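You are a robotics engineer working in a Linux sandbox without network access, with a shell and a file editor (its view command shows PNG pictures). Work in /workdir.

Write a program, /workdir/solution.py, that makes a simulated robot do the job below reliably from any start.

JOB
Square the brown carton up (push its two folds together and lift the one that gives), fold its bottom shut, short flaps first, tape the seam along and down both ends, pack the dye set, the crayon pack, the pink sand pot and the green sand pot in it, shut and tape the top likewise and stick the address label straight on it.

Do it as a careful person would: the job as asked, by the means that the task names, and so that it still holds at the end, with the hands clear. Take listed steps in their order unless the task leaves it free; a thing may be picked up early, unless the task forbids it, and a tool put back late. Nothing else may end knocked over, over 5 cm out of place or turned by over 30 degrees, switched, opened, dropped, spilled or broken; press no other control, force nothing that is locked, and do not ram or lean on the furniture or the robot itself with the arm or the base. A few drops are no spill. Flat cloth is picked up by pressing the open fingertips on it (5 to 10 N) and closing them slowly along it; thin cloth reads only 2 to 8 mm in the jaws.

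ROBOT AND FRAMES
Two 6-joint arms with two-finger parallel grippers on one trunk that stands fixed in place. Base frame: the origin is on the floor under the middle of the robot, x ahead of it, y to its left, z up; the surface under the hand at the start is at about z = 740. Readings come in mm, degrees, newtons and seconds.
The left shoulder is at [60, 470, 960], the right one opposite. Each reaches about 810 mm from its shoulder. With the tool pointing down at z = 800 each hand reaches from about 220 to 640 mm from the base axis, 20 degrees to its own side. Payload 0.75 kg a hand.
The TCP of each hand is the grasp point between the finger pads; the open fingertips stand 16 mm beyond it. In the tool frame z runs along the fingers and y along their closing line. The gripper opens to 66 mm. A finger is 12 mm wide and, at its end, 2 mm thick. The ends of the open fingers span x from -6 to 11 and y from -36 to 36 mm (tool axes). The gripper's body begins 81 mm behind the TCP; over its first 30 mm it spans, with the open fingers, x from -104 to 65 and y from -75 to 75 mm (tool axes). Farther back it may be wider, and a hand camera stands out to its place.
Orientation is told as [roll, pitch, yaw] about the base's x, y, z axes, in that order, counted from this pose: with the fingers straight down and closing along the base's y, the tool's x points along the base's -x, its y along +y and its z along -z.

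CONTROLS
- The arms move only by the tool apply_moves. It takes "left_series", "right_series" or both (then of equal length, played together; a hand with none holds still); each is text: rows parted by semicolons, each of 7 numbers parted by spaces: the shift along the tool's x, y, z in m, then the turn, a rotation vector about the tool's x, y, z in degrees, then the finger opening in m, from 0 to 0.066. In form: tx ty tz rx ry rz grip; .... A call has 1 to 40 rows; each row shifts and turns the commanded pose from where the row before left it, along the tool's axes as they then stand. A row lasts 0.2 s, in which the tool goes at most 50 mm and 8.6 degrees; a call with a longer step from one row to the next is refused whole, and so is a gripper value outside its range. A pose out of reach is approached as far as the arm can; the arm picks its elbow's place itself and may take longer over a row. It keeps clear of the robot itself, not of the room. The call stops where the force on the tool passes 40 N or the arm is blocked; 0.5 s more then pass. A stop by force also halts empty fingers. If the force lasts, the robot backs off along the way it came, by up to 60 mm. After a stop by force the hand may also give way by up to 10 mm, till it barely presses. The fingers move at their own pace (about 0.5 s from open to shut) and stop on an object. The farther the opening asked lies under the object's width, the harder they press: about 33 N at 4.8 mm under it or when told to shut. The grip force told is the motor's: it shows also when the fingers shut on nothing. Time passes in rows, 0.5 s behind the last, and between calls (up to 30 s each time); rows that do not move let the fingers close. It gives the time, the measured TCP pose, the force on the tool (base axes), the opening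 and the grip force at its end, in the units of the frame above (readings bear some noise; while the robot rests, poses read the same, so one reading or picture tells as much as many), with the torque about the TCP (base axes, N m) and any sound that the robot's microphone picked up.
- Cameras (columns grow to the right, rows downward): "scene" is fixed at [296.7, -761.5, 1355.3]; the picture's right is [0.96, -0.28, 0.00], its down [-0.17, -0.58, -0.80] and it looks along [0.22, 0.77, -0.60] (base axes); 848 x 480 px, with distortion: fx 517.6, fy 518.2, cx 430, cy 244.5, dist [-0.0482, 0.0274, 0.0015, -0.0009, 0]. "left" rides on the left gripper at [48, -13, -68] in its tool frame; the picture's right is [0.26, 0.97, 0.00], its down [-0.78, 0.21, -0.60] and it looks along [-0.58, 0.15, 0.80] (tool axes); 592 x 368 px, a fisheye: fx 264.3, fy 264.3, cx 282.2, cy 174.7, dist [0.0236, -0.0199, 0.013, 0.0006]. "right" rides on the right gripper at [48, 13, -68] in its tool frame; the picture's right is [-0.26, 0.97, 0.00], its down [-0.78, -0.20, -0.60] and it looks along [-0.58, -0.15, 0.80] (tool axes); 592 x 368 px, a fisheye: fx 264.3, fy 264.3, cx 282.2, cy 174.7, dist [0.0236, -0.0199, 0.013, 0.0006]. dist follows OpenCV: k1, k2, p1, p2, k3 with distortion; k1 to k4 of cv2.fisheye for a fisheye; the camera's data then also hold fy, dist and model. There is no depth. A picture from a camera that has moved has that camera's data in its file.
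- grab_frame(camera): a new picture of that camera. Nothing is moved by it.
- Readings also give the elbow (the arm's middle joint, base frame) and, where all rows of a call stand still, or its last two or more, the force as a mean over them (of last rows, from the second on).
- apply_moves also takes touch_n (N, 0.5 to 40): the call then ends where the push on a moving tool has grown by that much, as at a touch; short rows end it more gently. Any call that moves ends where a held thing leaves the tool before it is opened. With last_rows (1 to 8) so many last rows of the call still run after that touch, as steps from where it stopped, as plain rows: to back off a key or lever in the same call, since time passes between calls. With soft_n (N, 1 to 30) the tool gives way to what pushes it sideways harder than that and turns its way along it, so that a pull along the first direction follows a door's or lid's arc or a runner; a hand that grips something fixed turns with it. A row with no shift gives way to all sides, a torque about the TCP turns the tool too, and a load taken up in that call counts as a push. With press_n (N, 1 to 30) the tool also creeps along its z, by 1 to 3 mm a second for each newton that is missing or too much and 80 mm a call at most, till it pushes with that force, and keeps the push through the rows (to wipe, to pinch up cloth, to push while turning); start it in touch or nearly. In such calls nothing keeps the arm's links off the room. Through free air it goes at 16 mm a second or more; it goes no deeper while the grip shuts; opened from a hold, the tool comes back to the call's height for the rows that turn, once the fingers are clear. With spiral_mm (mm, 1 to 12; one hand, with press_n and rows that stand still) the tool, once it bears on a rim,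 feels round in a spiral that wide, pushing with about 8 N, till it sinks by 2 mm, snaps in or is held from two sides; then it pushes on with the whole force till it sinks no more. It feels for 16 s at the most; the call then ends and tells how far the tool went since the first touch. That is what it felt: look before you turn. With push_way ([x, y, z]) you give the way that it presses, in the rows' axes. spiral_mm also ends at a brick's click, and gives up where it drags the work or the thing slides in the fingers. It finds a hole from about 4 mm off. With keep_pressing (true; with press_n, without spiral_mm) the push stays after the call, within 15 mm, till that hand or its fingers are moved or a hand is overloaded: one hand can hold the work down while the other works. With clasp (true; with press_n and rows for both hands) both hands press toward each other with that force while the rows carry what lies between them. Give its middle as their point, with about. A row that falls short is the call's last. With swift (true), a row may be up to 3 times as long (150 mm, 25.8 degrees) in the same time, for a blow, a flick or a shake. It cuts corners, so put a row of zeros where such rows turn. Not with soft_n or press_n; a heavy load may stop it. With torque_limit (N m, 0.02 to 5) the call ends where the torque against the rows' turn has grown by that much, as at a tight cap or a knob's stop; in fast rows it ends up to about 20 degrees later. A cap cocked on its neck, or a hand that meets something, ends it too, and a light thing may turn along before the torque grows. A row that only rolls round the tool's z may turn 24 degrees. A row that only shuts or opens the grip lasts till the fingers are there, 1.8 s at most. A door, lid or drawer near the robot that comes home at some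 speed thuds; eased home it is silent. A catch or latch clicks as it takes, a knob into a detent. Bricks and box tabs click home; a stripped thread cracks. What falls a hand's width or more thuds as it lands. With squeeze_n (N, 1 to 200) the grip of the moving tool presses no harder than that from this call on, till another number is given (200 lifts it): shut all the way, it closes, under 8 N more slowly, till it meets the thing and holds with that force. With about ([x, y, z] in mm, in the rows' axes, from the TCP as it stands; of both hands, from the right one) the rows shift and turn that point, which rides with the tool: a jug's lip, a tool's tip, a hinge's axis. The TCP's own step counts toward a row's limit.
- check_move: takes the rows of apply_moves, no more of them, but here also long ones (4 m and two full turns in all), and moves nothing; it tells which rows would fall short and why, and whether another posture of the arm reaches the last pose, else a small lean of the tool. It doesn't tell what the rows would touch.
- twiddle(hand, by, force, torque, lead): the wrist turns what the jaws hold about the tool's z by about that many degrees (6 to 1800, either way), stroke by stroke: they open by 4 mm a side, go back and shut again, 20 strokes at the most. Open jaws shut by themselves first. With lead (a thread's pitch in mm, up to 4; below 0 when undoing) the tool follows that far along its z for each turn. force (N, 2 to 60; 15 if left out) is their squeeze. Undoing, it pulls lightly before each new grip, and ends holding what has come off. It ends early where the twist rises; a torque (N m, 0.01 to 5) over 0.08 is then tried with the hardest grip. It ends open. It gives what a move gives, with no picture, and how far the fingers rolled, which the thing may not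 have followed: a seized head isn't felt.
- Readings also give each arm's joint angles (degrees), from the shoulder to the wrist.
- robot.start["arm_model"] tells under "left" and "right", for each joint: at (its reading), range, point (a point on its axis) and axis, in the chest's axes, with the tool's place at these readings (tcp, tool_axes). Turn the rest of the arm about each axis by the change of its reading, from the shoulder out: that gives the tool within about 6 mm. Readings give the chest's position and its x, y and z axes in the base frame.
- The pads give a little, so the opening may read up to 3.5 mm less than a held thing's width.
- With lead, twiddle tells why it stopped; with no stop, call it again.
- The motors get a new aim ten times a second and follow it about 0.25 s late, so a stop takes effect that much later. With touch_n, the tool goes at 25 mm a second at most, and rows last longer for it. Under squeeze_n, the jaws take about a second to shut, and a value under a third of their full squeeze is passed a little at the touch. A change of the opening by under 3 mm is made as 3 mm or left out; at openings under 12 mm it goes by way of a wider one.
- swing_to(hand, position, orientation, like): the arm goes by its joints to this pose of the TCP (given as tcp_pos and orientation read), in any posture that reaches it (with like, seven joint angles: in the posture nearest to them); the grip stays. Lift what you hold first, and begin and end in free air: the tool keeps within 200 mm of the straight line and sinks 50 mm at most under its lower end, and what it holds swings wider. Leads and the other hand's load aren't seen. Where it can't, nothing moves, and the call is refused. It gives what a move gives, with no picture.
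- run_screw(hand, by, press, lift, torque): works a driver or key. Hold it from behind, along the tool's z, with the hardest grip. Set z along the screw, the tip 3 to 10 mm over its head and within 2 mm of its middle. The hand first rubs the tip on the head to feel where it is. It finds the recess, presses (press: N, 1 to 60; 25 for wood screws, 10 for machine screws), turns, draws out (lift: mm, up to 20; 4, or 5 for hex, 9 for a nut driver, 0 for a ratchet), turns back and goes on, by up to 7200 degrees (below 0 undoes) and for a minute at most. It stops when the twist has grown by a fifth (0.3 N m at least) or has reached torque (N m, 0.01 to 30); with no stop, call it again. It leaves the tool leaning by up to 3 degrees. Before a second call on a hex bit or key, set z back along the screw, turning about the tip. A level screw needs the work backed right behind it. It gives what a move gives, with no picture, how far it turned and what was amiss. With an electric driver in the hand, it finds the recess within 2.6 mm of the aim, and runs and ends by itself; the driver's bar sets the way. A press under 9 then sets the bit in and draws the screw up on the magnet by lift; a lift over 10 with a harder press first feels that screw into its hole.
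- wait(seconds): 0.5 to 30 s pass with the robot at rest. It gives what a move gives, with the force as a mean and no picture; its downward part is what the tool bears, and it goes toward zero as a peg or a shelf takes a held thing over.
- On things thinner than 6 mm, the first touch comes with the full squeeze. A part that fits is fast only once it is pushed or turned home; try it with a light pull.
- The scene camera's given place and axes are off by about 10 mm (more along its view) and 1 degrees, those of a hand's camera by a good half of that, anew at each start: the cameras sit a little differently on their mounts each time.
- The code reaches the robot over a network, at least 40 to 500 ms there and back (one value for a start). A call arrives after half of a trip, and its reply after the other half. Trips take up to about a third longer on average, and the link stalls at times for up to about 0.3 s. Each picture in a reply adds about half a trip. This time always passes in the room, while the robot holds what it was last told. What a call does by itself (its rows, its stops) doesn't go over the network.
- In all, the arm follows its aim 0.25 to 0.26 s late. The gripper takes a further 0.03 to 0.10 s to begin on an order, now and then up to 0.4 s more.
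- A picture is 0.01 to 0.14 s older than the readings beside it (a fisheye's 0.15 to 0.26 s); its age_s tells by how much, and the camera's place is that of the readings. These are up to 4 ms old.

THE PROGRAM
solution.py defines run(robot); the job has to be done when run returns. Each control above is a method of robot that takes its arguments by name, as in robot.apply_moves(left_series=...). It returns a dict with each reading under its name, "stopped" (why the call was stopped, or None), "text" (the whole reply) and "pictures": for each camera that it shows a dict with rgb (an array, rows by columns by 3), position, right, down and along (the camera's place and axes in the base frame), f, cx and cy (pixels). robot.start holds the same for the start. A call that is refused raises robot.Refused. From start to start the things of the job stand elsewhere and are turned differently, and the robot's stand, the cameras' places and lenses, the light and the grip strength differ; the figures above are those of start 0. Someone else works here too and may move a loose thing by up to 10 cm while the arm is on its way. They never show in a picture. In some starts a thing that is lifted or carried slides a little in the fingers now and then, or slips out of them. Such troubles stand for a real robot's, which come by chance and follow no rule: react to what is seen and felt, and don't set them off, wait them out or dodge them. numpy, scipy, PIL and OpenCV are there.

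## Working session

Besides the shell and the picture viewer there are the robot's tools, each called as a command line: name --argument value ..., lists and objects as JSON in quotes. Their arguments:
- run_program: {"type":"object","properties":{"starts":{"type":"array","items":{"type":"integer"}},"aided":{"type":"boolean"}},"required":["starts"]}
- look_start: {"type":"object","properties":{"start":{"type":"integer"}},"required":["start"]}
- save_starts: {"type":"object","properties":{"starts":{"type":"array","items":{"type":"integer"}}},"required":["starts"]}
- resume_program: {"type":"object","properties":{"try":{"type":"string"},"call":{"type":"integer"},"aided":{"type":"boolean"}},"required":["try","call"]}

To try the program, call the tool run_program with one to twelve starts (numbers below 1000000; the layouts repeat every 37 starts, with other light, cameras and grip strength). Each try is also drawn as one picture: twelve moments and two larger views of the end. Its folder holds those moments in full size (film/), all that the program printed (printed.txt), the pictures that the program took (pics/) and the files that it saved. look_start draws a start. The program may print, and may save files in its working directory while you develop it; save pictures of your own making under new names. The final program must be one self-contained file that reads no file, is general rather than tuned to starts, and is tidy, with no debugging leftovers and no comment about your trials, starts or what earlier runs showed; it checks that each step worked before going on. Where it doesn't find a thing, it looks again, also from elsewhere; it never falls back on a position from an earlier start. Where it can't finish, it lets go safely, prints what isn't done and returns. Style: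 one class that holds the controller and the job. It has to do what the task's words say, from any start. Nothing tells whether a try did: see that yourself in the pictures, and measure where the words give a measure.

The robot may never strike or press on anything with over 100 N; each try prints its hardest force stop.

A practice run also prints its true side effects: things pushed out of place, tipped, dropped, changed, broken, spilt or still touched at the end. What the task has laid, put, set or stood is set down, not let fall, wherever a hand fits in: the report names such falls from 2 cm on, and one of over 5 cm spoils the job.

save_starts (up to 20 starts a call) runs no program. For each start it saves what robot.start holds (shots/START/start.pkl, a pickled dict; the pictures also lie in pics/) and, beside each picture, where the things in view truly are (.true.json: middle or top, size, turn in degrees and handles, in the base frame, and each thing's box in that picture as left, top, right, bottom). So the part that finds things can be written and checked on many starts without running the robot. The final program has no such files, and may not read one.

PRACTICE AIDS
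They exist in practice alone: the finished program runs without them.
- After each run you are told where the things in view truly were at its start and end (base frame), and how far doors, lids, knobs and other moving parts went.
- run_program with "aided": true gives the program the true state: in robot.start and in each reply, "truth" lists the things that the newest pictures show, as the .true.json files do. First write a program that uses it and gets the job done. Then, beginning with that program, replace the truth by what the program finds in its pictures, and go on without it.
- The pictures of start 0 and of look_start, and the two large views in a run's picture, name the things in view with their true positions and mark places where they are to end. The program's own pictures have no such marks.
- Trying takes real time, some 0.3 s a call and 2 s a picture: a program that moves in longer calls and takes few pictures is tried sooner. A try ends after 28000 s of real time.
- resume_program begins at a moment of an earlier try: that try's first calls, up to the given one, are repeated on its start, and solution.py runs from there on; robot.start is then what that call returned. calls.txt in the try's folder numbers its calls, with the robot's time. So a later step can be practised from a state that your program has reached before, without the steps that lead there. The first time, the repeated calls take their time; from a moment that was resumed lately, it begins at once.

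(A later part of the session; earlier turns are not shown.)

View /workdir/runs/098_start326/film.png

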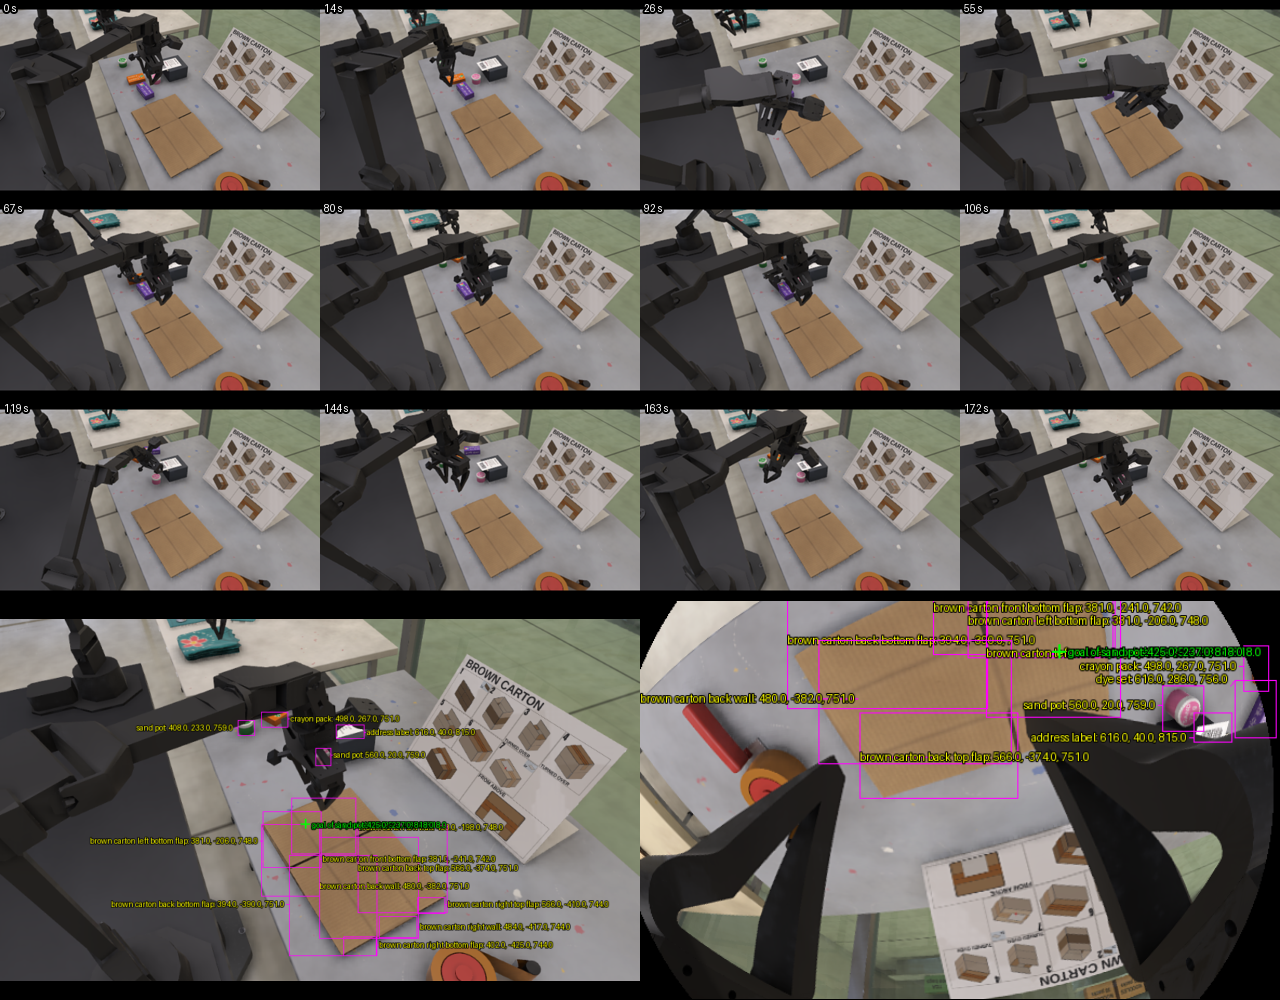

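```bash
cd /workdir; sed -n 20,93p runs/098_start326/calls.txt | awk '{printf "%s:%s:%s ",$1,$2,substr($4,1,1)}'; echo; ls runs/098_start326/pics | grep -v json | tr '\n' ' '; cat mm.py; sed -n '/def hover/,/^    def find_carton/p' src/f_find.py; grep -n "LOOKS = " -A12 src/*.py | cut -c1-190
```

```text
20:26.4:g 21:26.6:g 22:30.9:a 23:31.1:g 24:31.4:g 25:36.7:a 26:36.9:g 27:37.1:g 28:55.2:a 29:56.1:s 30:57.0:s 31:61.7:a 32:61.9:g 33:65.7:a 34:67.0:a 35:69.1:a 36:69.2:g 37:70.5:a 38:73.8:a 39:75.5:a 40:77.4:a 41:78.5:a 42:80.4:a 43:83.4:a 44:86.8:a 45:87.0:g 46:90.6:a 47:91.9:a 48:94.0:a 49:94.2:g 50:95.4:a 51:99.3:a 52:100.8:a 53:102.7:a 54:103.8:a 55:105.7:a 56:108.1:a 57:112.0:a 58:112.1:g 59:114.9:a 60:119.1:a 61:119.3:g 62:121.8:a 63:123.6:a 64:126.0:a 65:127.5:a 66:128.8:a 67:130.7:a 68:131.6:s 69:136.6:a 70:136.8:g 71:137.8:a 72:140.5:a 73:140.7:g 74:141.6:a 75:144.4:a 76:144.6:g 77:145.6:a 78:147.9:a 79:148.1:g 80:149.4:a 81:153.6:a 82:153.8:g 83:154.8:a 84:157.5:a 85:157.7:g 86:158.7:a 87:162.9:a 88:163.1:g 89:166.4:a 90:167.8:a 91:168.7:a 92:169.6:s 93:172.2:a 
000_left.png 000_right.png 000_scene.png 006_left.png 007_right.png 009_left.png 010_right.png 013_left.png 014_right.png 016_left.png 018_right.png 020_left.png 021_right.png 024_left.png 025_right.png 027_left.png 028_right.png 032_left.png 033_right.png 040_left.png 045_left.png 057_left.png 062_left.png 074_left.png 078_right.png 089_right.png 092_right.png 096_right.png 099_right.png 103_right.png 106_right.png 110_right.png import sys,cv2,numpy as np
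run,out,cols=sys.argv[1],sys.argv[2],int(sys.argv[3]); I=[]
for a in sys.argv[4:]:
    s,n=a.split(':'); h={'L':'left','R':'right'}[n[-1]]
    im=cv2.imread(f'runs/{run}_start{s}/pics/{n[:-1]}_{h}.png')[0:290,120:460].copy(); cv2.putText(im,a,(4,16),0,.55,(0,255,255),2); I.append(im)
I+=[I[0]*0]*(-len(I)%cols)
cv2.imwrite(out,np.vstack([np.hstack(I[i:i+cols]) for i in range(0,len(I),cols)]))
    def hover(self, hand, name, pose, over):
        """Takes a hand to its waypoint pose(thing) over a thing and finds that anew. Gives it, or None if it has been moved."""
        before = pose(self.things[name])
        self.fly(**{**{h: self.rest(h) for h in HANDS if not self.state[h]["push"].any()}, hand: before}, over=over, hold=2)
        thing = self.locate([self.look(hand)], name, 130)
        if not thing:
            self.search(hand, name)
        elif size(pose(thing)["p"] - before["p"]) < 14 and size(turn_of(pose(thing)["R"].T @ before["R"])) < 10:
            return thing
        return None

    def look_at(self, centre, aside=-50, hands=HANDS):
        """Pictures of a place on the carton from its ends."""
        self.fly(**{h: self.facing(h, centre + vec(aside, -190, 170) * MIRROR[h], centre, 225 * MIRROR[h][1]) for h in hands},
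                 over=centre[2] + 130, hold=2)
        return list(map(self.look, hands))

    def find_carton(self, form, angle=0, hands=HANDS):
src/b_geom.py:195:LOOKS = {                                                                      # colour, its height, and convex parts that show it
src/b_geom.py-196-    "pink sand pot": ("pink", 36, {FLAT: [drum(0, 0, 24, 0, 38)]}),
src/b_geom.py-197-    "green sand pot": ("green", 36, {FLAT: [drum(0, 0, 24, 0, 38)]}),
src/b_geom.py-198-    "dye set": ("purple", 30, {FLAT: [box(-50, 50, -25, 25, 0, 32)]}),
src/b_geom.py-199-    "crayon pack": ("orange", 20, {FLAT: [box(-46, 46, -26, 26, 0, 22)]}),
src/b_geom.py-200-    "flat carton": ("brown", 10, {FLAT: [box(-187, 187, -122, 122, 2, 10)]}),
src/b_geom.py-201-    "tape gun": ("red or orange", 46, {lie: [lain(part, *lie) for part in (GUN_BACK if lie[0] == 180 else GUN)] for lie in GUN_LIES}),
src/b_geom.py-202-    "label": ("white", 75, {FLAT: [box(-38, 38, -57, 57, 75, 75)]})}
src/b_geom.py-203-DECK = block(vec(-125, 0, 0), 0, (600, 1400, 830))
```

View /workdir/runs/098_start319/film.png

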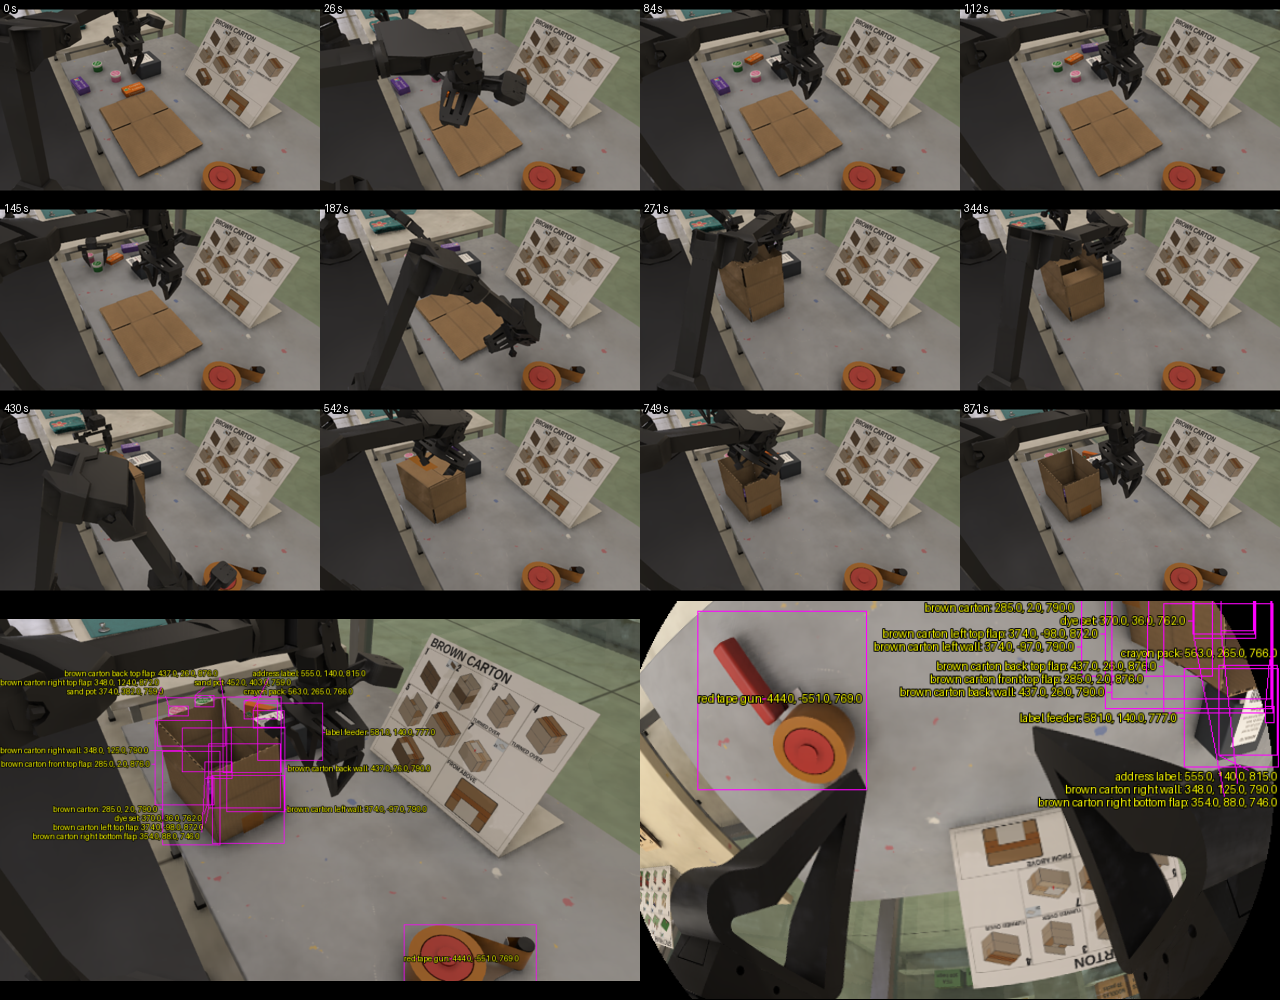

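```bash
cd /workdir; sed -n '330,427p' runs/098_start319/calls.txt | awk '{printf "%s:%.0f:%s ",$1,$2,substr($4,1,1)}'; echo; ls runs/098_start319/pics | grep -v json | tail -42 | tr '\n' ' '; python3 - <<'E'
import cv2,numpy as np,glob
def mont(files,out,cols):
    I=[]
    for f in files:
        im=cv2.resize(cv2.imread(f),(356,221)); cv2.putText(im,f.split('/')[-1][:-4],(4,16),0,.55,(0,255,255),2); I.append(im)
    I+=[I[0]*0]*(-len(I)%cols); cv2.imwrite(out,np.vstack([np.hstack(I[i:i+cols]) for i in range(0,len(I),cols)]))
mont(sorted(glob.glob('runs/098_start319/pics/*_left.png'))[-24:],'v/a.png',4)
mont(sorted(glob.glob('runs/098_start326/pics/*_right.png'))[-8:],'v/b.png',4)
E
```

```text
330:722:a 331:722:g 332:723:a 333:726:a 334:726:g 335:727:a 336:729:a 337:730:g 338:730:a 339:733:a 340:733:g 341:734:a 342:735:s 343:738:a 344:738:g 345:739:g 346:740:a 347:743:a 348:744:g 349:746:a 350:749:a 351:749:g 352:749:g 353:751:a 354:755:a 355:755:g 356:758:a 357:760:a 358:760:g 359:764:a 360:765:a 361:767:a 362:768:g 363:769:a 364:770:a 365:773:a 366:774:a 367:777:a 368:778:a 369:779:s 370:783:a 371:783:g 372:784:a 373:787:a 374:787:g 375:788:a 376:791:a 377:791:g 378:792:a 379:794:a 380:794:g 381:796:a 382:796:s 383:800:a 384:800:g 385:803:a 386:806:a 387:806:g 388:806:g 389:808:a 390:812:a 391:812:g 392:815:a 393:817:a 394:819:a 395:819:g 396:820:a 397:822:a 398:824:a 399:826:a 400:827:a 401:830:a 402:831:a 403:835:a 404:836:g 405:836:a 406:839:a 407:839:g 408:840:a 409:843:a 410:843:g 411:844:a 412:846:a 413:847:g 414:848:a 415:852:a 416:852:g 417:854:a 418:857:a 419:858:g 420:858:g 421:860:a 422:863:a 423:864:g 424:865:a 425:866:a 426:868:a 427:871:a 
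275_right.png 286_left.png 287_right.png 293_right.png 301_left.png 332_left.png 333_right.png 346_left.png 347_right.png 351_left.png 355_left.png 364_left.png 369_left.png 376_left.png 379_left.png 382_left.png 385_left.png 389_left.png 390_right.png 393_left.png 397_left.png 398_right.png 401_left.png 404_left.png 408_left.png 417_left.png 420_left.png 424_left.png 427_left.png 431_left.png 434_left.png 435_right.png 438_left.png 442_left.png 452_left.png 455_left.png 458_left.png 461_left.png 464_left.png 467_left.png 468_right.png 471_left.png 
```

View /workdir/v/a.png

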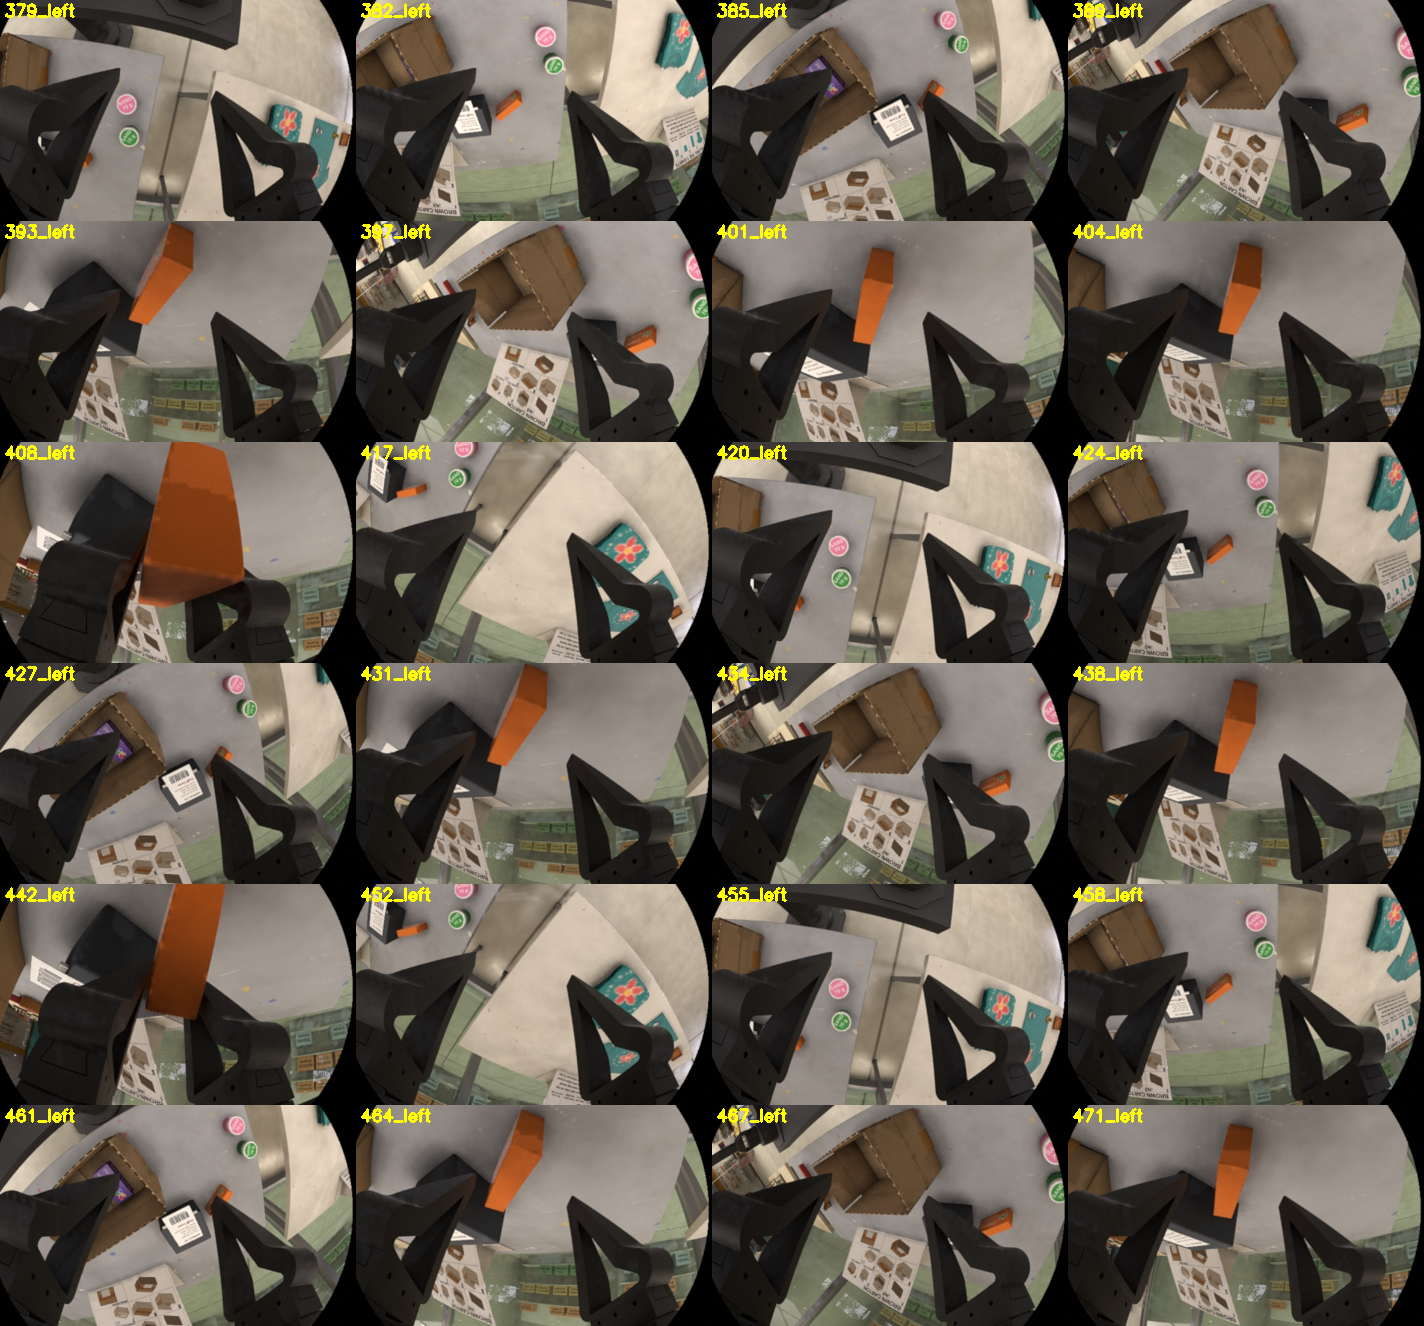

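View /workdir/v/b.png

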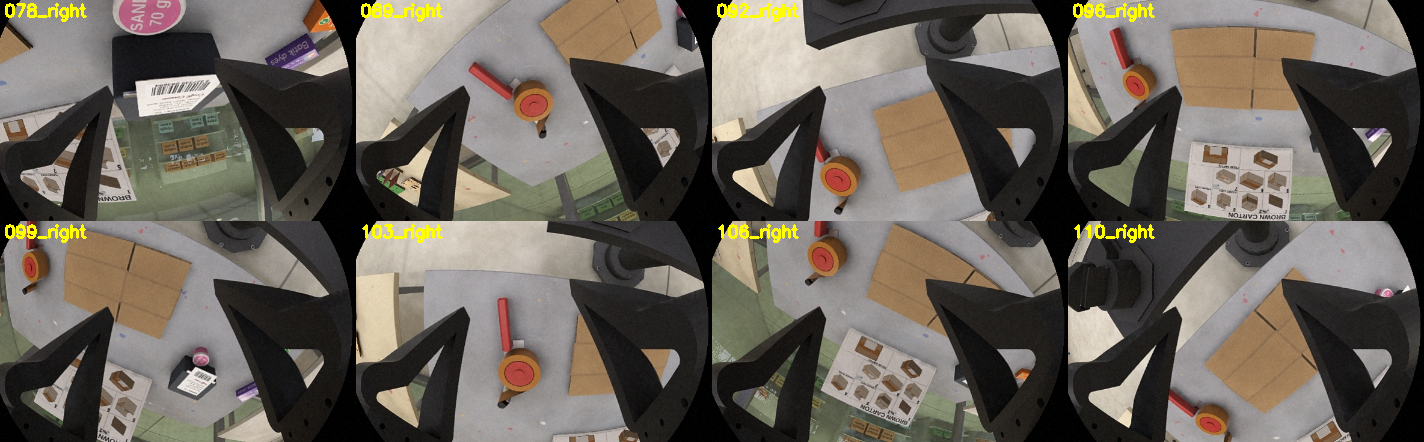

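```bash
cd /workdir; sed -n '1,/def hover/p' src/f_find.py; sed -n '/^def block/,$p' src/b_geom.py | cut -c1-170
```

```text
    # ------------------------------------------------------------------ finding things

    def balance(self, views):
        """Takes the table's grey as the measure of each camera's colours."""
        for hand in HANDS:
            seen = np.vstack([self.sample(v, v["rgb"], floor_grid(TABLE)[30:75, 40:220]).reshape(-1, 3) for v in views if v["hand"] == hand])
            top = seen.max(1)
            self.grey[hand] = np.median(seen[(top > .6 * np.percentile(top, 75)) & (np.ptp(seen, axis=1) < .22 * top)], axis=0)

    def sample(self, view, image, points):
        origin, axes = self.camera(view)
        return cv2.remap(image, np.float32(pixels(view, (points - origin) @ axes)), None, cv2.INTER_LINEAR)

    def evidence(self, view, colour):
        """A picture of 1 where it shows the colour, of -1 where it shows another, and of 0 where it tells nothing."""
        rgb = cv2.GaussianBlur(np.float32(view["rgb"] / self.grey[view["hand"]]), (3, 3), .7)
        hue, strength, light = cv2.split(cv2.cvtColor(rgb, cv2.COLOR_RGB2HSV))

        def shows(name):
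            return np.any([((hue - h0) % 360 <= h1 - h0) & (s0 <= strength) & (strength <= s1) & (v0 <= light) & (light <= v1)
                           for h0, h1, s0, s1, v0, v1 in COLOURS[name]], axis=0)

        own = cv2.morphologyEx(np.uint8(shows(colour)), cv2.MORPH_CLOSE, np.ones((3, 3)))
        enclosed = cv2.drawContours(0 * own, cv2.findContours(own, cv2.RETR_EXTERNAL, cv2.CHAIN_APPROX_SIMPLE)[0], -1, 1, cv2.FILLED)
        silent = enclosed | shows("dark") | shows("white") & (colour != LOOKS["tape gun"][0])
        return np.float32(np.where(own, 1, np.where(silent, 0, -1)))

    def plan_view(self, views, colour, height):
        """What the pictures tell of a colour at each place over the table."""
        layers = np.array([self.sample(v, self.evidence(v, colour), floor_grid(height)) for v in views])
        return layers.sum(0) / (abs(layers).sum(0) + .5)

    def fit(self, views, colour, shape, guess, steps, rounds=3):
        """Varies the numbers of a shape, a list of convex parts, till its outline covers the colour best in all pictures.

        Gives the numbers, the share (from -1 to 1) by which the pictures agree inside that outline, and the sum of that.
        """
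        points, sights = np.vstack(shape(*guess)), []
        middle, radius = (points.min(0) + points.max(0)) / 2, size(np.ptp(points, axis=0)) / 2 + 30
        for view in views:
            origin, axes = self.camera(view)
            axes, half = frame(middle - origin, axes[:, 0]), np.tan(np.arcsin(min(radius / size(middle - origin), .88)))
            lines = np.stack(np.broadcast_arrays(*np.meshgrid(*[np.linspace(-half, half, 201)] * 2), 1), -1)
            sights.append((origin, axes, half, self.sample(view, self.evidence(view, colour), origin + lines @ axes.T)))

        def covered(numbers):
            parts, inside = shape(*numbers), []
            for origin, axes, half, seen in sights:
                mask = np.zeros((201, 201), np.uint8)
                for part in parts:
                    P = (part - origin) @ axes
                    cv2.fillConvexPoly(mask, cv2.convexHull(np.int32(1600 * (P[:, :2] / np.maximum(P[:, 2:], 5) / half + 1))), 1, shift=4)
                inside.append(seen[mask > 0])
            return np.concatenate(inside)

        best, score = vec(*guess), covered(guess).sum()
        moves = np.diag(steps)[np.nonzero(steps)]
        for scale in (4, 2, 1, .5, .25):
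            for _ in range(12):
                before = score
                for move in np.vstack([moves, -moves]) * scale:
                    tried = covered(best + move).sum()
                    if tried > score:
                        best, score = best + move, tried
                if score == before:
                    break
        if rounds > 1 and abs(np.vstack(shape(*best)) - points).max() > 20:
            return self.fit(views, colour, shape, best, steps, rounds - 1)
        inside = covered(best)
        return best, score / (abs(inside).sum() + .1 * len(inside) / len(views) + 1), score

    def locate(self, views, name, within=np.inf):
        """Searches for a thing, anywhere and however it lies, or near where it was. Notes and gives it as a block, or gives None."""
        colour, height, lies = LOOKS[name]
        seen, places, found = self.plan_view(views, colour, TABLE + height), floor_grid(TABLE).reshape(-1, 3), []
        was, gun, yaws = self.things.get(name, block(O, 0, O)), name == "tape gun", range(0, 360, 10)
        near = np.linalg.norm(places - was["p"], axis=1) < within
        if gun:
            near &= (places[:, 0] > self.edges[0] + 15) & (places[:, 1] < -100)
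        if name not in GOODS and within < np.inf:
            lies, yaws = {FLAT: lies[FLAT]}, was["yaw"] + np.arange(-40, 41, 10)
        for lie, parts in lies.items():
            def shape(x, y, yaw):
                return [vec(x, y, TABLE) + part @ turn(yaw * Z).T for part in parts]

            tries = []
            for yaw in yaws:
                mask = np.zeros((101, 101), np.float32)
                for part in shape(0, 0, yaw):
                    cv2.fillConvexPoly(mask, cv2.convexHull(np.int32(part[:, 1::-1] / CELL + 50.5)), 1)
                mask = 1.7 * mask - .7 * cv2.dilate(mask, np.ones((7, 7)))
                match = cv2.filter2D(seen, -1, mask, borderType=cv2.BORDER_CONSTANT).ravel()[near]
                tries.append((match.max(), *places[near][match.argmax(), :2], yaw))
            numbers, share, score = self.fit(views, colour, shape, max(tries)[1:], (2, 2, 0 if "pot" in name else 2))
            found.append((score * abs(share), share, *numbers, lie))
        _, share, x, y, yaw, lie = max(found)
        if share < (.3 if gun else .15):
            return None
        yaw = wrap(yaw) if gun else wrap(yaw + 60, 180) - 60 if name == "flat carton" else wrap(yaw + 90, 180) - 90
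        self.things[name] = block(vec(x, y, TABLE), yaw, SIZES[name], lie=lie)
        return self.things[name]

    def search(self, hand, name):
        """Looks for a thing from high over the hand's half of the table, and from other places if that doesn't show it."""
        views, m = [], MIRROR[hand]
        for stands in (((440, -560, 160), (250, -430, 180), (440, -300, 200), (400, -150, 220)),
                       ((300, -620, 200), (520, -440, 220), (280, -250, 150))):
            for x, y, side in stands:
                self.fly(**{hand: self.facing(hand, m * vec(330, y, 1050), m * vec(x, y, TABLE), m[1] * side)}, over=1040, hold=2)
                views.append(self.look(hand))
            if self.locate(views, name):
                return self.things[name]
        raise RuntimeError(f"the {name} isn't to be seen")

    def hover(self, hand, name, pose, over):
def block(p, yaw, dims, **more):
    """A cuboid with the middle of its underside at p."""
    return dict(p=p, yaw=yaw, dims=vec(*dims), **more)


def corners(b, count=2):
    """Points of a block: its corners, or a finer grid."""
    grid = np.stack(np.meshgrid(*[np.linspace(-.5, .5, count)] * 2, (0, 1)), -1).reshape(-1, 3)
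    return b["p"] + grid * b["dims"] @ turn(b["yaw"] * Z).T


def box(u0, u1, v0, v1, w0, w1):
    return vec(*[(u, v, w) for u in (u0, u1) for v in (v0, v1) for w in (w0, w1)])


def drum(u, v, radius, w0, w1):
    return vec(*[(u + radius * cos(t), v + radius * sin(t), w) for t in range(0, 360, 20) for w in (w0, w1)])


def tube(slant, low, high):
    """The carton's four walls, about the middle of the back one."""
    ring = vec((112, 0), (-112, 0), (-112 - 150 * cos(slant), -155 * sin(slant)), (112 - 150 * cos(slant), -155 * sin(slant)))
    return vec(*[[(*ring[k], z) for k in (i - 1, i) for z in (low, high)] for i in range(4)])


def carton_parts(form, angle):
    """The carton from its middle on the table: lying or standing with walls aslant, or square with its long flaps raised."""
    if form == "lying":
        return (tube(angle, -122, 122) + (150 * cos(angle), 155 * sin(angle) + 2, 0))[..., [0, 2, 1]]
    if form == "standing":
        return tube(angle, 0, 246) + (0, 77, 0)
    high, inner = RIM[form] - TABLE, max(77 - FLAP * cos(angle), 0)
    return [np.vstack([box(-LONG, LONG, -WIDE, WIDE, 0, high), box(-109, 109, -inner, inner, high, high + FLAP * sin(angle))])]


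def lain(points, roll, pitch, height):
    return points @ turn(-roll * X) @ turn(-pitch * Y) + height * Z


def floor_grid(height):
    return np.stack(np.broadcast_arrays(np.arange(150, 800, CELL)[:, None], np.arange(-800, 620, CELL), height), -1)


def gap(points, blocks):
    """How near the points come to the blocks; below 0, how far they lie within."""
    nearest = np.inf
    for b in blocks:
        out = np.abs((points - b["p"]) @ turn(b["yaw"] * Z) - b["dims"] * Z / 2) - b["dims"] / 2
        nearest = min(nearest, (np.linalg.norm(np.maximum(out, 0), axis=1) + np.minimum(out[:, :2].max(1), 0) * (out[:, 2] <= 0)).min())
    return nearest


def fingers(opening):
    """Points on the outside of the fingers, in the tool's axes."""
    return vec(*[(x, side * (opening / 2 + 2 + .38 * h), -h) for h in (0, 15, 30, 50, 75)
                 for x in (-6 - .29 * h, 11 + .23 * h) for side in (-1, 1)])


BODY = np.vstack([corners(block(vec(-8, 0, -125), 0, (55, 154, 30)), 4),       # the fingers' rail
                  corners(block(vec(45, 0, -115), 0, (40, 52, 25))),           # the hand's camera
                  corners(block(vec(-74, 0, -165), 0, (77, 60, 53)), 3)])      # the bracket opposite
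WRIST = np.vstack([drum(0, 0, 38, -h - 25, -h)[::5] for h in (150, 200)])
GUN_AXES = lean(X, 37).T                                                       # of the held tape gun, in the tool's axes
ROLLER = vec(180, -33, 20)                                                     # from the fingertips, in the gun's axes
TAPE = [drum(0, 0, 12.5, -24, 24), drum(-108, 58, 50, -24, 24),                # on the gun, from its roller
        np.vstack([drum(0, 0, 10, -24, 24), drum(-71, 88, 1, -24, 24)])]
GUN = [drum(32.5, 8.5, 50.5, -24, 23), box(-153, -20, -26, -7.5, -15, 15),     # roll, handle and loose tape, from its middle
       np.vstack([drum(70, 38, 1, -24, 21), drum(141, -50, 10, -24, 21)])]
GUN_BACK = [np.maximum(drum(40, 10, 42, -24, -16), (0, 24, -99)),               # what its plate leaves to be seen
            box(-153, -44, -26, -7.5, -15, 15)]
FLAT = (0, 0, 29)                                                              # how a thing lies: its roll, pitch and height
GUN_LIES = FLAT, (-90, -20.5, 49), (-90, 48, 85), (90, -7, 45), (180, 0, 28)
LOOKS = {                                                                      # colour, its height, and convex parts that show it
    "pink sand pot": ("pink", 36, {FLAT: [drum(0, 0, 24, 0, 38)]}),
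    "green sand pot": ("green", 36, {FLAT: [drum(0, 0, 24, 0, 38)]}),
    "dye set": ("purple", 30, {FLAT: [box(-50, 50, -25, 25, 0, 32)]}),
    "crayon pack": ("orange", 20, {FLAT: [box(-46, 46, -26, 26, 0, 22)]}),
    "flat carton": ("brown", 10, {FLAT: [box(-187, 187, -122, 122, 2, 10)]}),
    "tape gun": ("red or orange", 46, {lie: [lain(part, *lie) for part in (GUN_BACK if lie[0] == 180 else GUN)] for lie in GUN_LIES}),
    "label": ("white", 75, {FLAT: [box(-38, 38, -57, 57, 75, 75)]})}
DECK = block(vec(-125, 0, 0), 0, (600, 1400, 830))
```

```bash
cd /workdir; sed -n '/def fit/,$p' src/e_sight.py; cat off.py | head -40; grep -n -B1 -A1 -i "stop" runs/098_start315/calls.txt | head; grep -n "swing_to" runs/098_start315/calls.txt | tr '\n' ' '; echo; grep -n "swing_to" runs/098_start324/calls.txt | tr '\n' ' ';  ls runs/092_start260/*.pkl | wc -l
```

```text
"""offline helpers: load a saved hand picture with the controller's state"""
import sys,glob; sys.path.insert(0,'/workdir')
from dev import *
def load(f):
    v,T,st,where,pose=pickle.load(open(f,'rb')); s=Packer.__new__(Packer); s.__dict__.update(st); s.T=T; s.where=where; s.rp=pose
    if hasattr(s,'yaw'): s.set_carton(s.middle,s.yaw)
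    return s,v
def draw(s,v,im,parts,c=(0,255,255),k=1):
    o,A=s.camera(v)
    for P in parts:
        from scipy.spatial import ConvexHull
        L=unit(P-o); F=frame(L.mean(0),A[:,0]); Q=L@F; H=ConvexHull(Q[:,:2]/np.maximum(Q[:,2:],.02)).vertices
        E=np.vstack([np.linspace(P[a],P[b],12) for a,b in zip(H,np.roll(H,-1))]); cv2.polylines(im,[np.int32(k*pixels(v,(E-o)@A))],True,c,1)
def gunpose(s):
    from scipy.optimize import least_squares
    t=s.T['red tape gun']; G=vec(*t['centre']); hd=vec(*t['handles'][0])-G; R0=s.rp[1]@GUN_AXES
    f=lambda x:(lambda R:np.r_[R@vec(-93.4,-17,0)-hd,np.degrees(np.arccos(np.clip(R[2,2],-1,1)))-t['tilt'],np.hypot(*R[:2,0])*wrap(bearing(R[:,0])-t['yaw'])])(turn(x)@R0)
    return G,turn(least_squares(f,np.zeros(3)+.01).x)@R0
def show(I,c):
    I=list(I); I+=[I[0]*0]*(-len(I)%c); cv2.imwrite('/workdir/v/a.png',np.vstack([np.hstack(I[k:k+c]) for k in range(0,len(I),c)]))
import json
def state(d,n):
    s=Packer.__new__(Packer); s.__dict__.update(pickle.loads(pickle.load(open(f'/workdir/runs/{d}/states.pkl','rb'))[n])); return s
def views_of(d,lo=1,hi=40):
    """hand pictures of a run as views, with the numbers of their calls"""
    S=pickle.load(open(f'/workdir/runs/{d}/states.pkl','rb')); out=[]
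    C=[l for l in open(f'/workdir/runs/{d}/calls.txt')]
    for f in sorted(glob.glob(f'/workdir/runs/{d}/pics/*_left.json')+glob.glob(f'/workdir/runs/{d}/pics/*_right.json')):
        n=int(f.split('/')[-1][:3]); h=f.split('_')[-1][:-5]
        if not lo<=n<=hi: continue
        j=json.load(open(f)); best=None
        for k in range(max(1,n-25),n+1):
            if k not in S: continue
            r=pickle.loads(S[k])['reply']; q=np.delete(vec(*r[h+'_joint angles']),2); p,R=forward(h,q)[:2]; m=R.T@(vec(*j['position'])-p)
            A=np.column_stack([j[x] for x in('right','down','along')]); e=size(m-vec(48,-13 if h=='left' else 13,-84))+100*size(R.T@A[:,2]-vec(-.58,.15 if h=='left' else -.15,.8))
            if best is None or e<best[0]-1e-6: best=e,k,q,m,R.T@A
        out.append(dict(j,rgb=cv2.imread(f[:-4]+'png')[...,::-1].copy(),hand=h,q=best[2],mount=best[3:],n=best[1],e=best[0]))
    return out
2:2 1.8 s swing_to 3:3 2.6 s swing_to 29:29 57.1 s swing_to 30:30 58.0 s swing_to 344:344 753.5 s swing_to 357:357 772.1 s swing_to 
2:2 1.7 s swing_to 3:3 2.6 s swing_to 29:29 57.1 s swing_to 30:30 58.0 s swing_to 124:124 238.5 s swing_to 125:125 239.3 s swing_to 148:148 274.6 s swing_to 149:149 275.5 s swing_to 545:545 1170.1 s swing_to 546:546 1171.2 s swing_to 602:602 1290.0 s swing_to 603:603 1290.9 s swing_to 65
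```

```bash
cd /workdir; sed -n '318,365p' runs/098_start315/calls.txt | awk '{printf "%s:%.0f:%s ",$1,$2,substr($4,1,1)}'; echo; ls runs/098_start315/pics | grep -v json | sed -n '45,75p' | tr '\n' ' '; echo; ls runs/092_start260/ | tr '\n' ' ' | cut -c1-600; ls runs/092_start260/pics | wc -l; ls runs/08[69]_start*/*.pkl | wc -l; grep -n -B3 -A2 "transfer:\|carry:\|bring:" runs/092_start260/log.txt | sed -n '95,125p' | cut -c1-150
```

```text
318:705:a 319:707:a 320:708:a 321:710:a 322:711:g 323:711:g 324:712:a 325:716:a 326:716:g 327:720:a 328:721:a 329:723:a 330:723:g 331:725:a 332:728:a 333:731:a 334:733:a 335:734:a 336:737:a 337:738:a 338:743:a 339:743:g 340:748:a 341:749:a 342:751:a 343:753:a 344:754:s 345:758:a 346:759:g 347:760:a 348:762:a 349:762:g 350:763:a 351:766:a 352:766:g 353:767:a 354:770:a 355:770:g 356:771:a 357:772:s 358:775:a 359:775:g 360:776:g 361:777:a 362:784:a 363:784:g 364:788:a 365:790:a 
268_left.png 299_left.png 300_right.png 310_left.png 311_right.png 318_right.png 326_left.png 355_left.png 356_right.png 370_left.png 371_right.png 374_left.png 378_left.png 388_left.png 395_left.png 398_left.png 401_left.png 404_left.png 408_left.png 409_right.png 413_left.png 417_left.png 426_left.png 430_left.png 440_left.png 444_left.png 459_left.png 460_right.png 508_left.png 509_right.png 516_left.png 
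032_left.pkl 036_left.pkl 045_left.pkl 049_left.pkl 058_left.pkl 061_left.pkl 065_left.pkl 074_left.pkl 078_left.pkl 087_left.pkl 088_right.pkl 096_left.pkl 097_right.pkl 113_left.pkl 114_right.pkl 124_left.pkl 125_right.pkl 192_left.pkl 193_right.pkl 200_left.pkl 201_right.pkl 209_right.pkl 216_left.pkl 244_left.pkl 245_right.pkl 254_left.pkl 255_right.pkl 262_right.pkl 269_left.pkl 300_left.pkl 301_right.pkl 315_left.pkl 316_right.pkl 319_left.pkl 323_left.pkl 332_left.pkl 336_left.pkl 345_left.pkl 349_left.pkl 358_left.pkl 362_left.pkl 377_left.pkl 378_right.pkl 424_left.pkl 425_right.pkl 4
0
1361
327-[344|797] hover:736 l 289,390,824 e -1,2,-0 g66 F2 r 403,-328,1000 e 3,2,-0 g66 F1  
328-   SEEN pink sand pot [286. 389. -10.] err [-85.  46.   0.] 0.30
329:[346|800] carry:1320 l 285,390,759 e -1,1,-0 g66 F2  
330:[347|801] carry:1323 l 283,391,757 e -3,2,-2 g48 F3  
331:[348|804] carry:1324 l 286,390,819 e -0,1,0 g48 F4  
332-   GRIP pink sand pot [0.] 0.29
333:[350|806] bring:1308 l 285,390,944 e -1,1,1 g48 F5  
334:[351|810] bring:1308 l 415,39,943 e -1,2,0 g48 F12  
335:[352|812] bring:1309 l 416,39,826 e -1,2,-1 g48 F2  
336-[353|814] set_down:448 l 415,38,796 e -1,1,-1 g48 F3  
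337:[354|816] transfer:1339 l 415,38,796 e -1,1,-1 g62 F3  
338:[355|818] transfer:1340 l 414,38,946 e -2,1,3 g62 F3  
339-[356|819] hover:736 l 415,37,952 e -2,0,2 g62 F9 r 403,-329,1000 e 3,1,-0 g66 F1  
340-[357|825] hover:736 l 370,350,824 e 0,2,0 g66 F3 r 403,-329,1000 e 3,1,-0 g66 F1  
341-   SEEN green sand pot [366.5 348.  -10. ] err [-4.5  5.   0. ] 0.37
342:[359|828] carry:1320 l 365,350,758 e -1,2,-1 g66 F2  
343:[360|830] carry:1323 l 366,350,758 e -0,2,-1 g48 F6  
344:[361|832] carry:1324 l 366,349,818 e -1,1,-1 g48 F6  
345-   GRIP green sand pot [-0.8] 0.29
346:[363|834] bring:1308 l 365,350,943 e -1,2,-0 g48 F5  
347:[364|843] bring:1308 l 358,31,943 e -1,1,-0 g48 F12  
348:[365|844] bring:1308 l 358,31,943 e -1,1,0 g48 F13  
349:[366|846] bring:1309 l 358,32,827 e -1,2,0 g48 F1  
350-[367|848] set_down:448 l 358,32,797 e -1,1,-0 g48 F4  
351:[368|849] transfer:1339 l 358,32,797 e -1,1,-0 g62 F3  
352:[369|852] transfer:1340 l 357,31,945 e -2,1,2 g62 F12  
353-[370|853] shove:1421 l 357,31,945 e -2,1,2 g62 F12  
354-[371|856] shove:1421 l 359,167,924 e -1,1,-1 g66 F3  ls: cannot access 'runs/092_start260/pics': No such file or directory
```

```bash
cd /workdir; cat > mo.py <<'E'
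import cv2,numpy as np,sys
I=[]; cols=int(sys.argv[2])
for n in sys.argv[3:]:
    im=cv2.resize(cv2.imread(f'runs/{sys.argv[1]}/pics/{n[:-1]}_{dict(L="left",R="right")[n[-1]]}.png'),(356,221)); cv2.putText(im,n,(4,16),0,.55,(0,255,255),2); I.append(im)
I+=[I[0]*0]*(-len(I)%cols); cv2.imwrite('v/a.png',np.vstack([np.hstack(I[i:i+cols]) for i in range(0,len(I),cols)]))
E
python3 mo.py 098_start315 4 370L 374L 388L 401L 408L 413L 417L 426L
```

```text
(no output)
```

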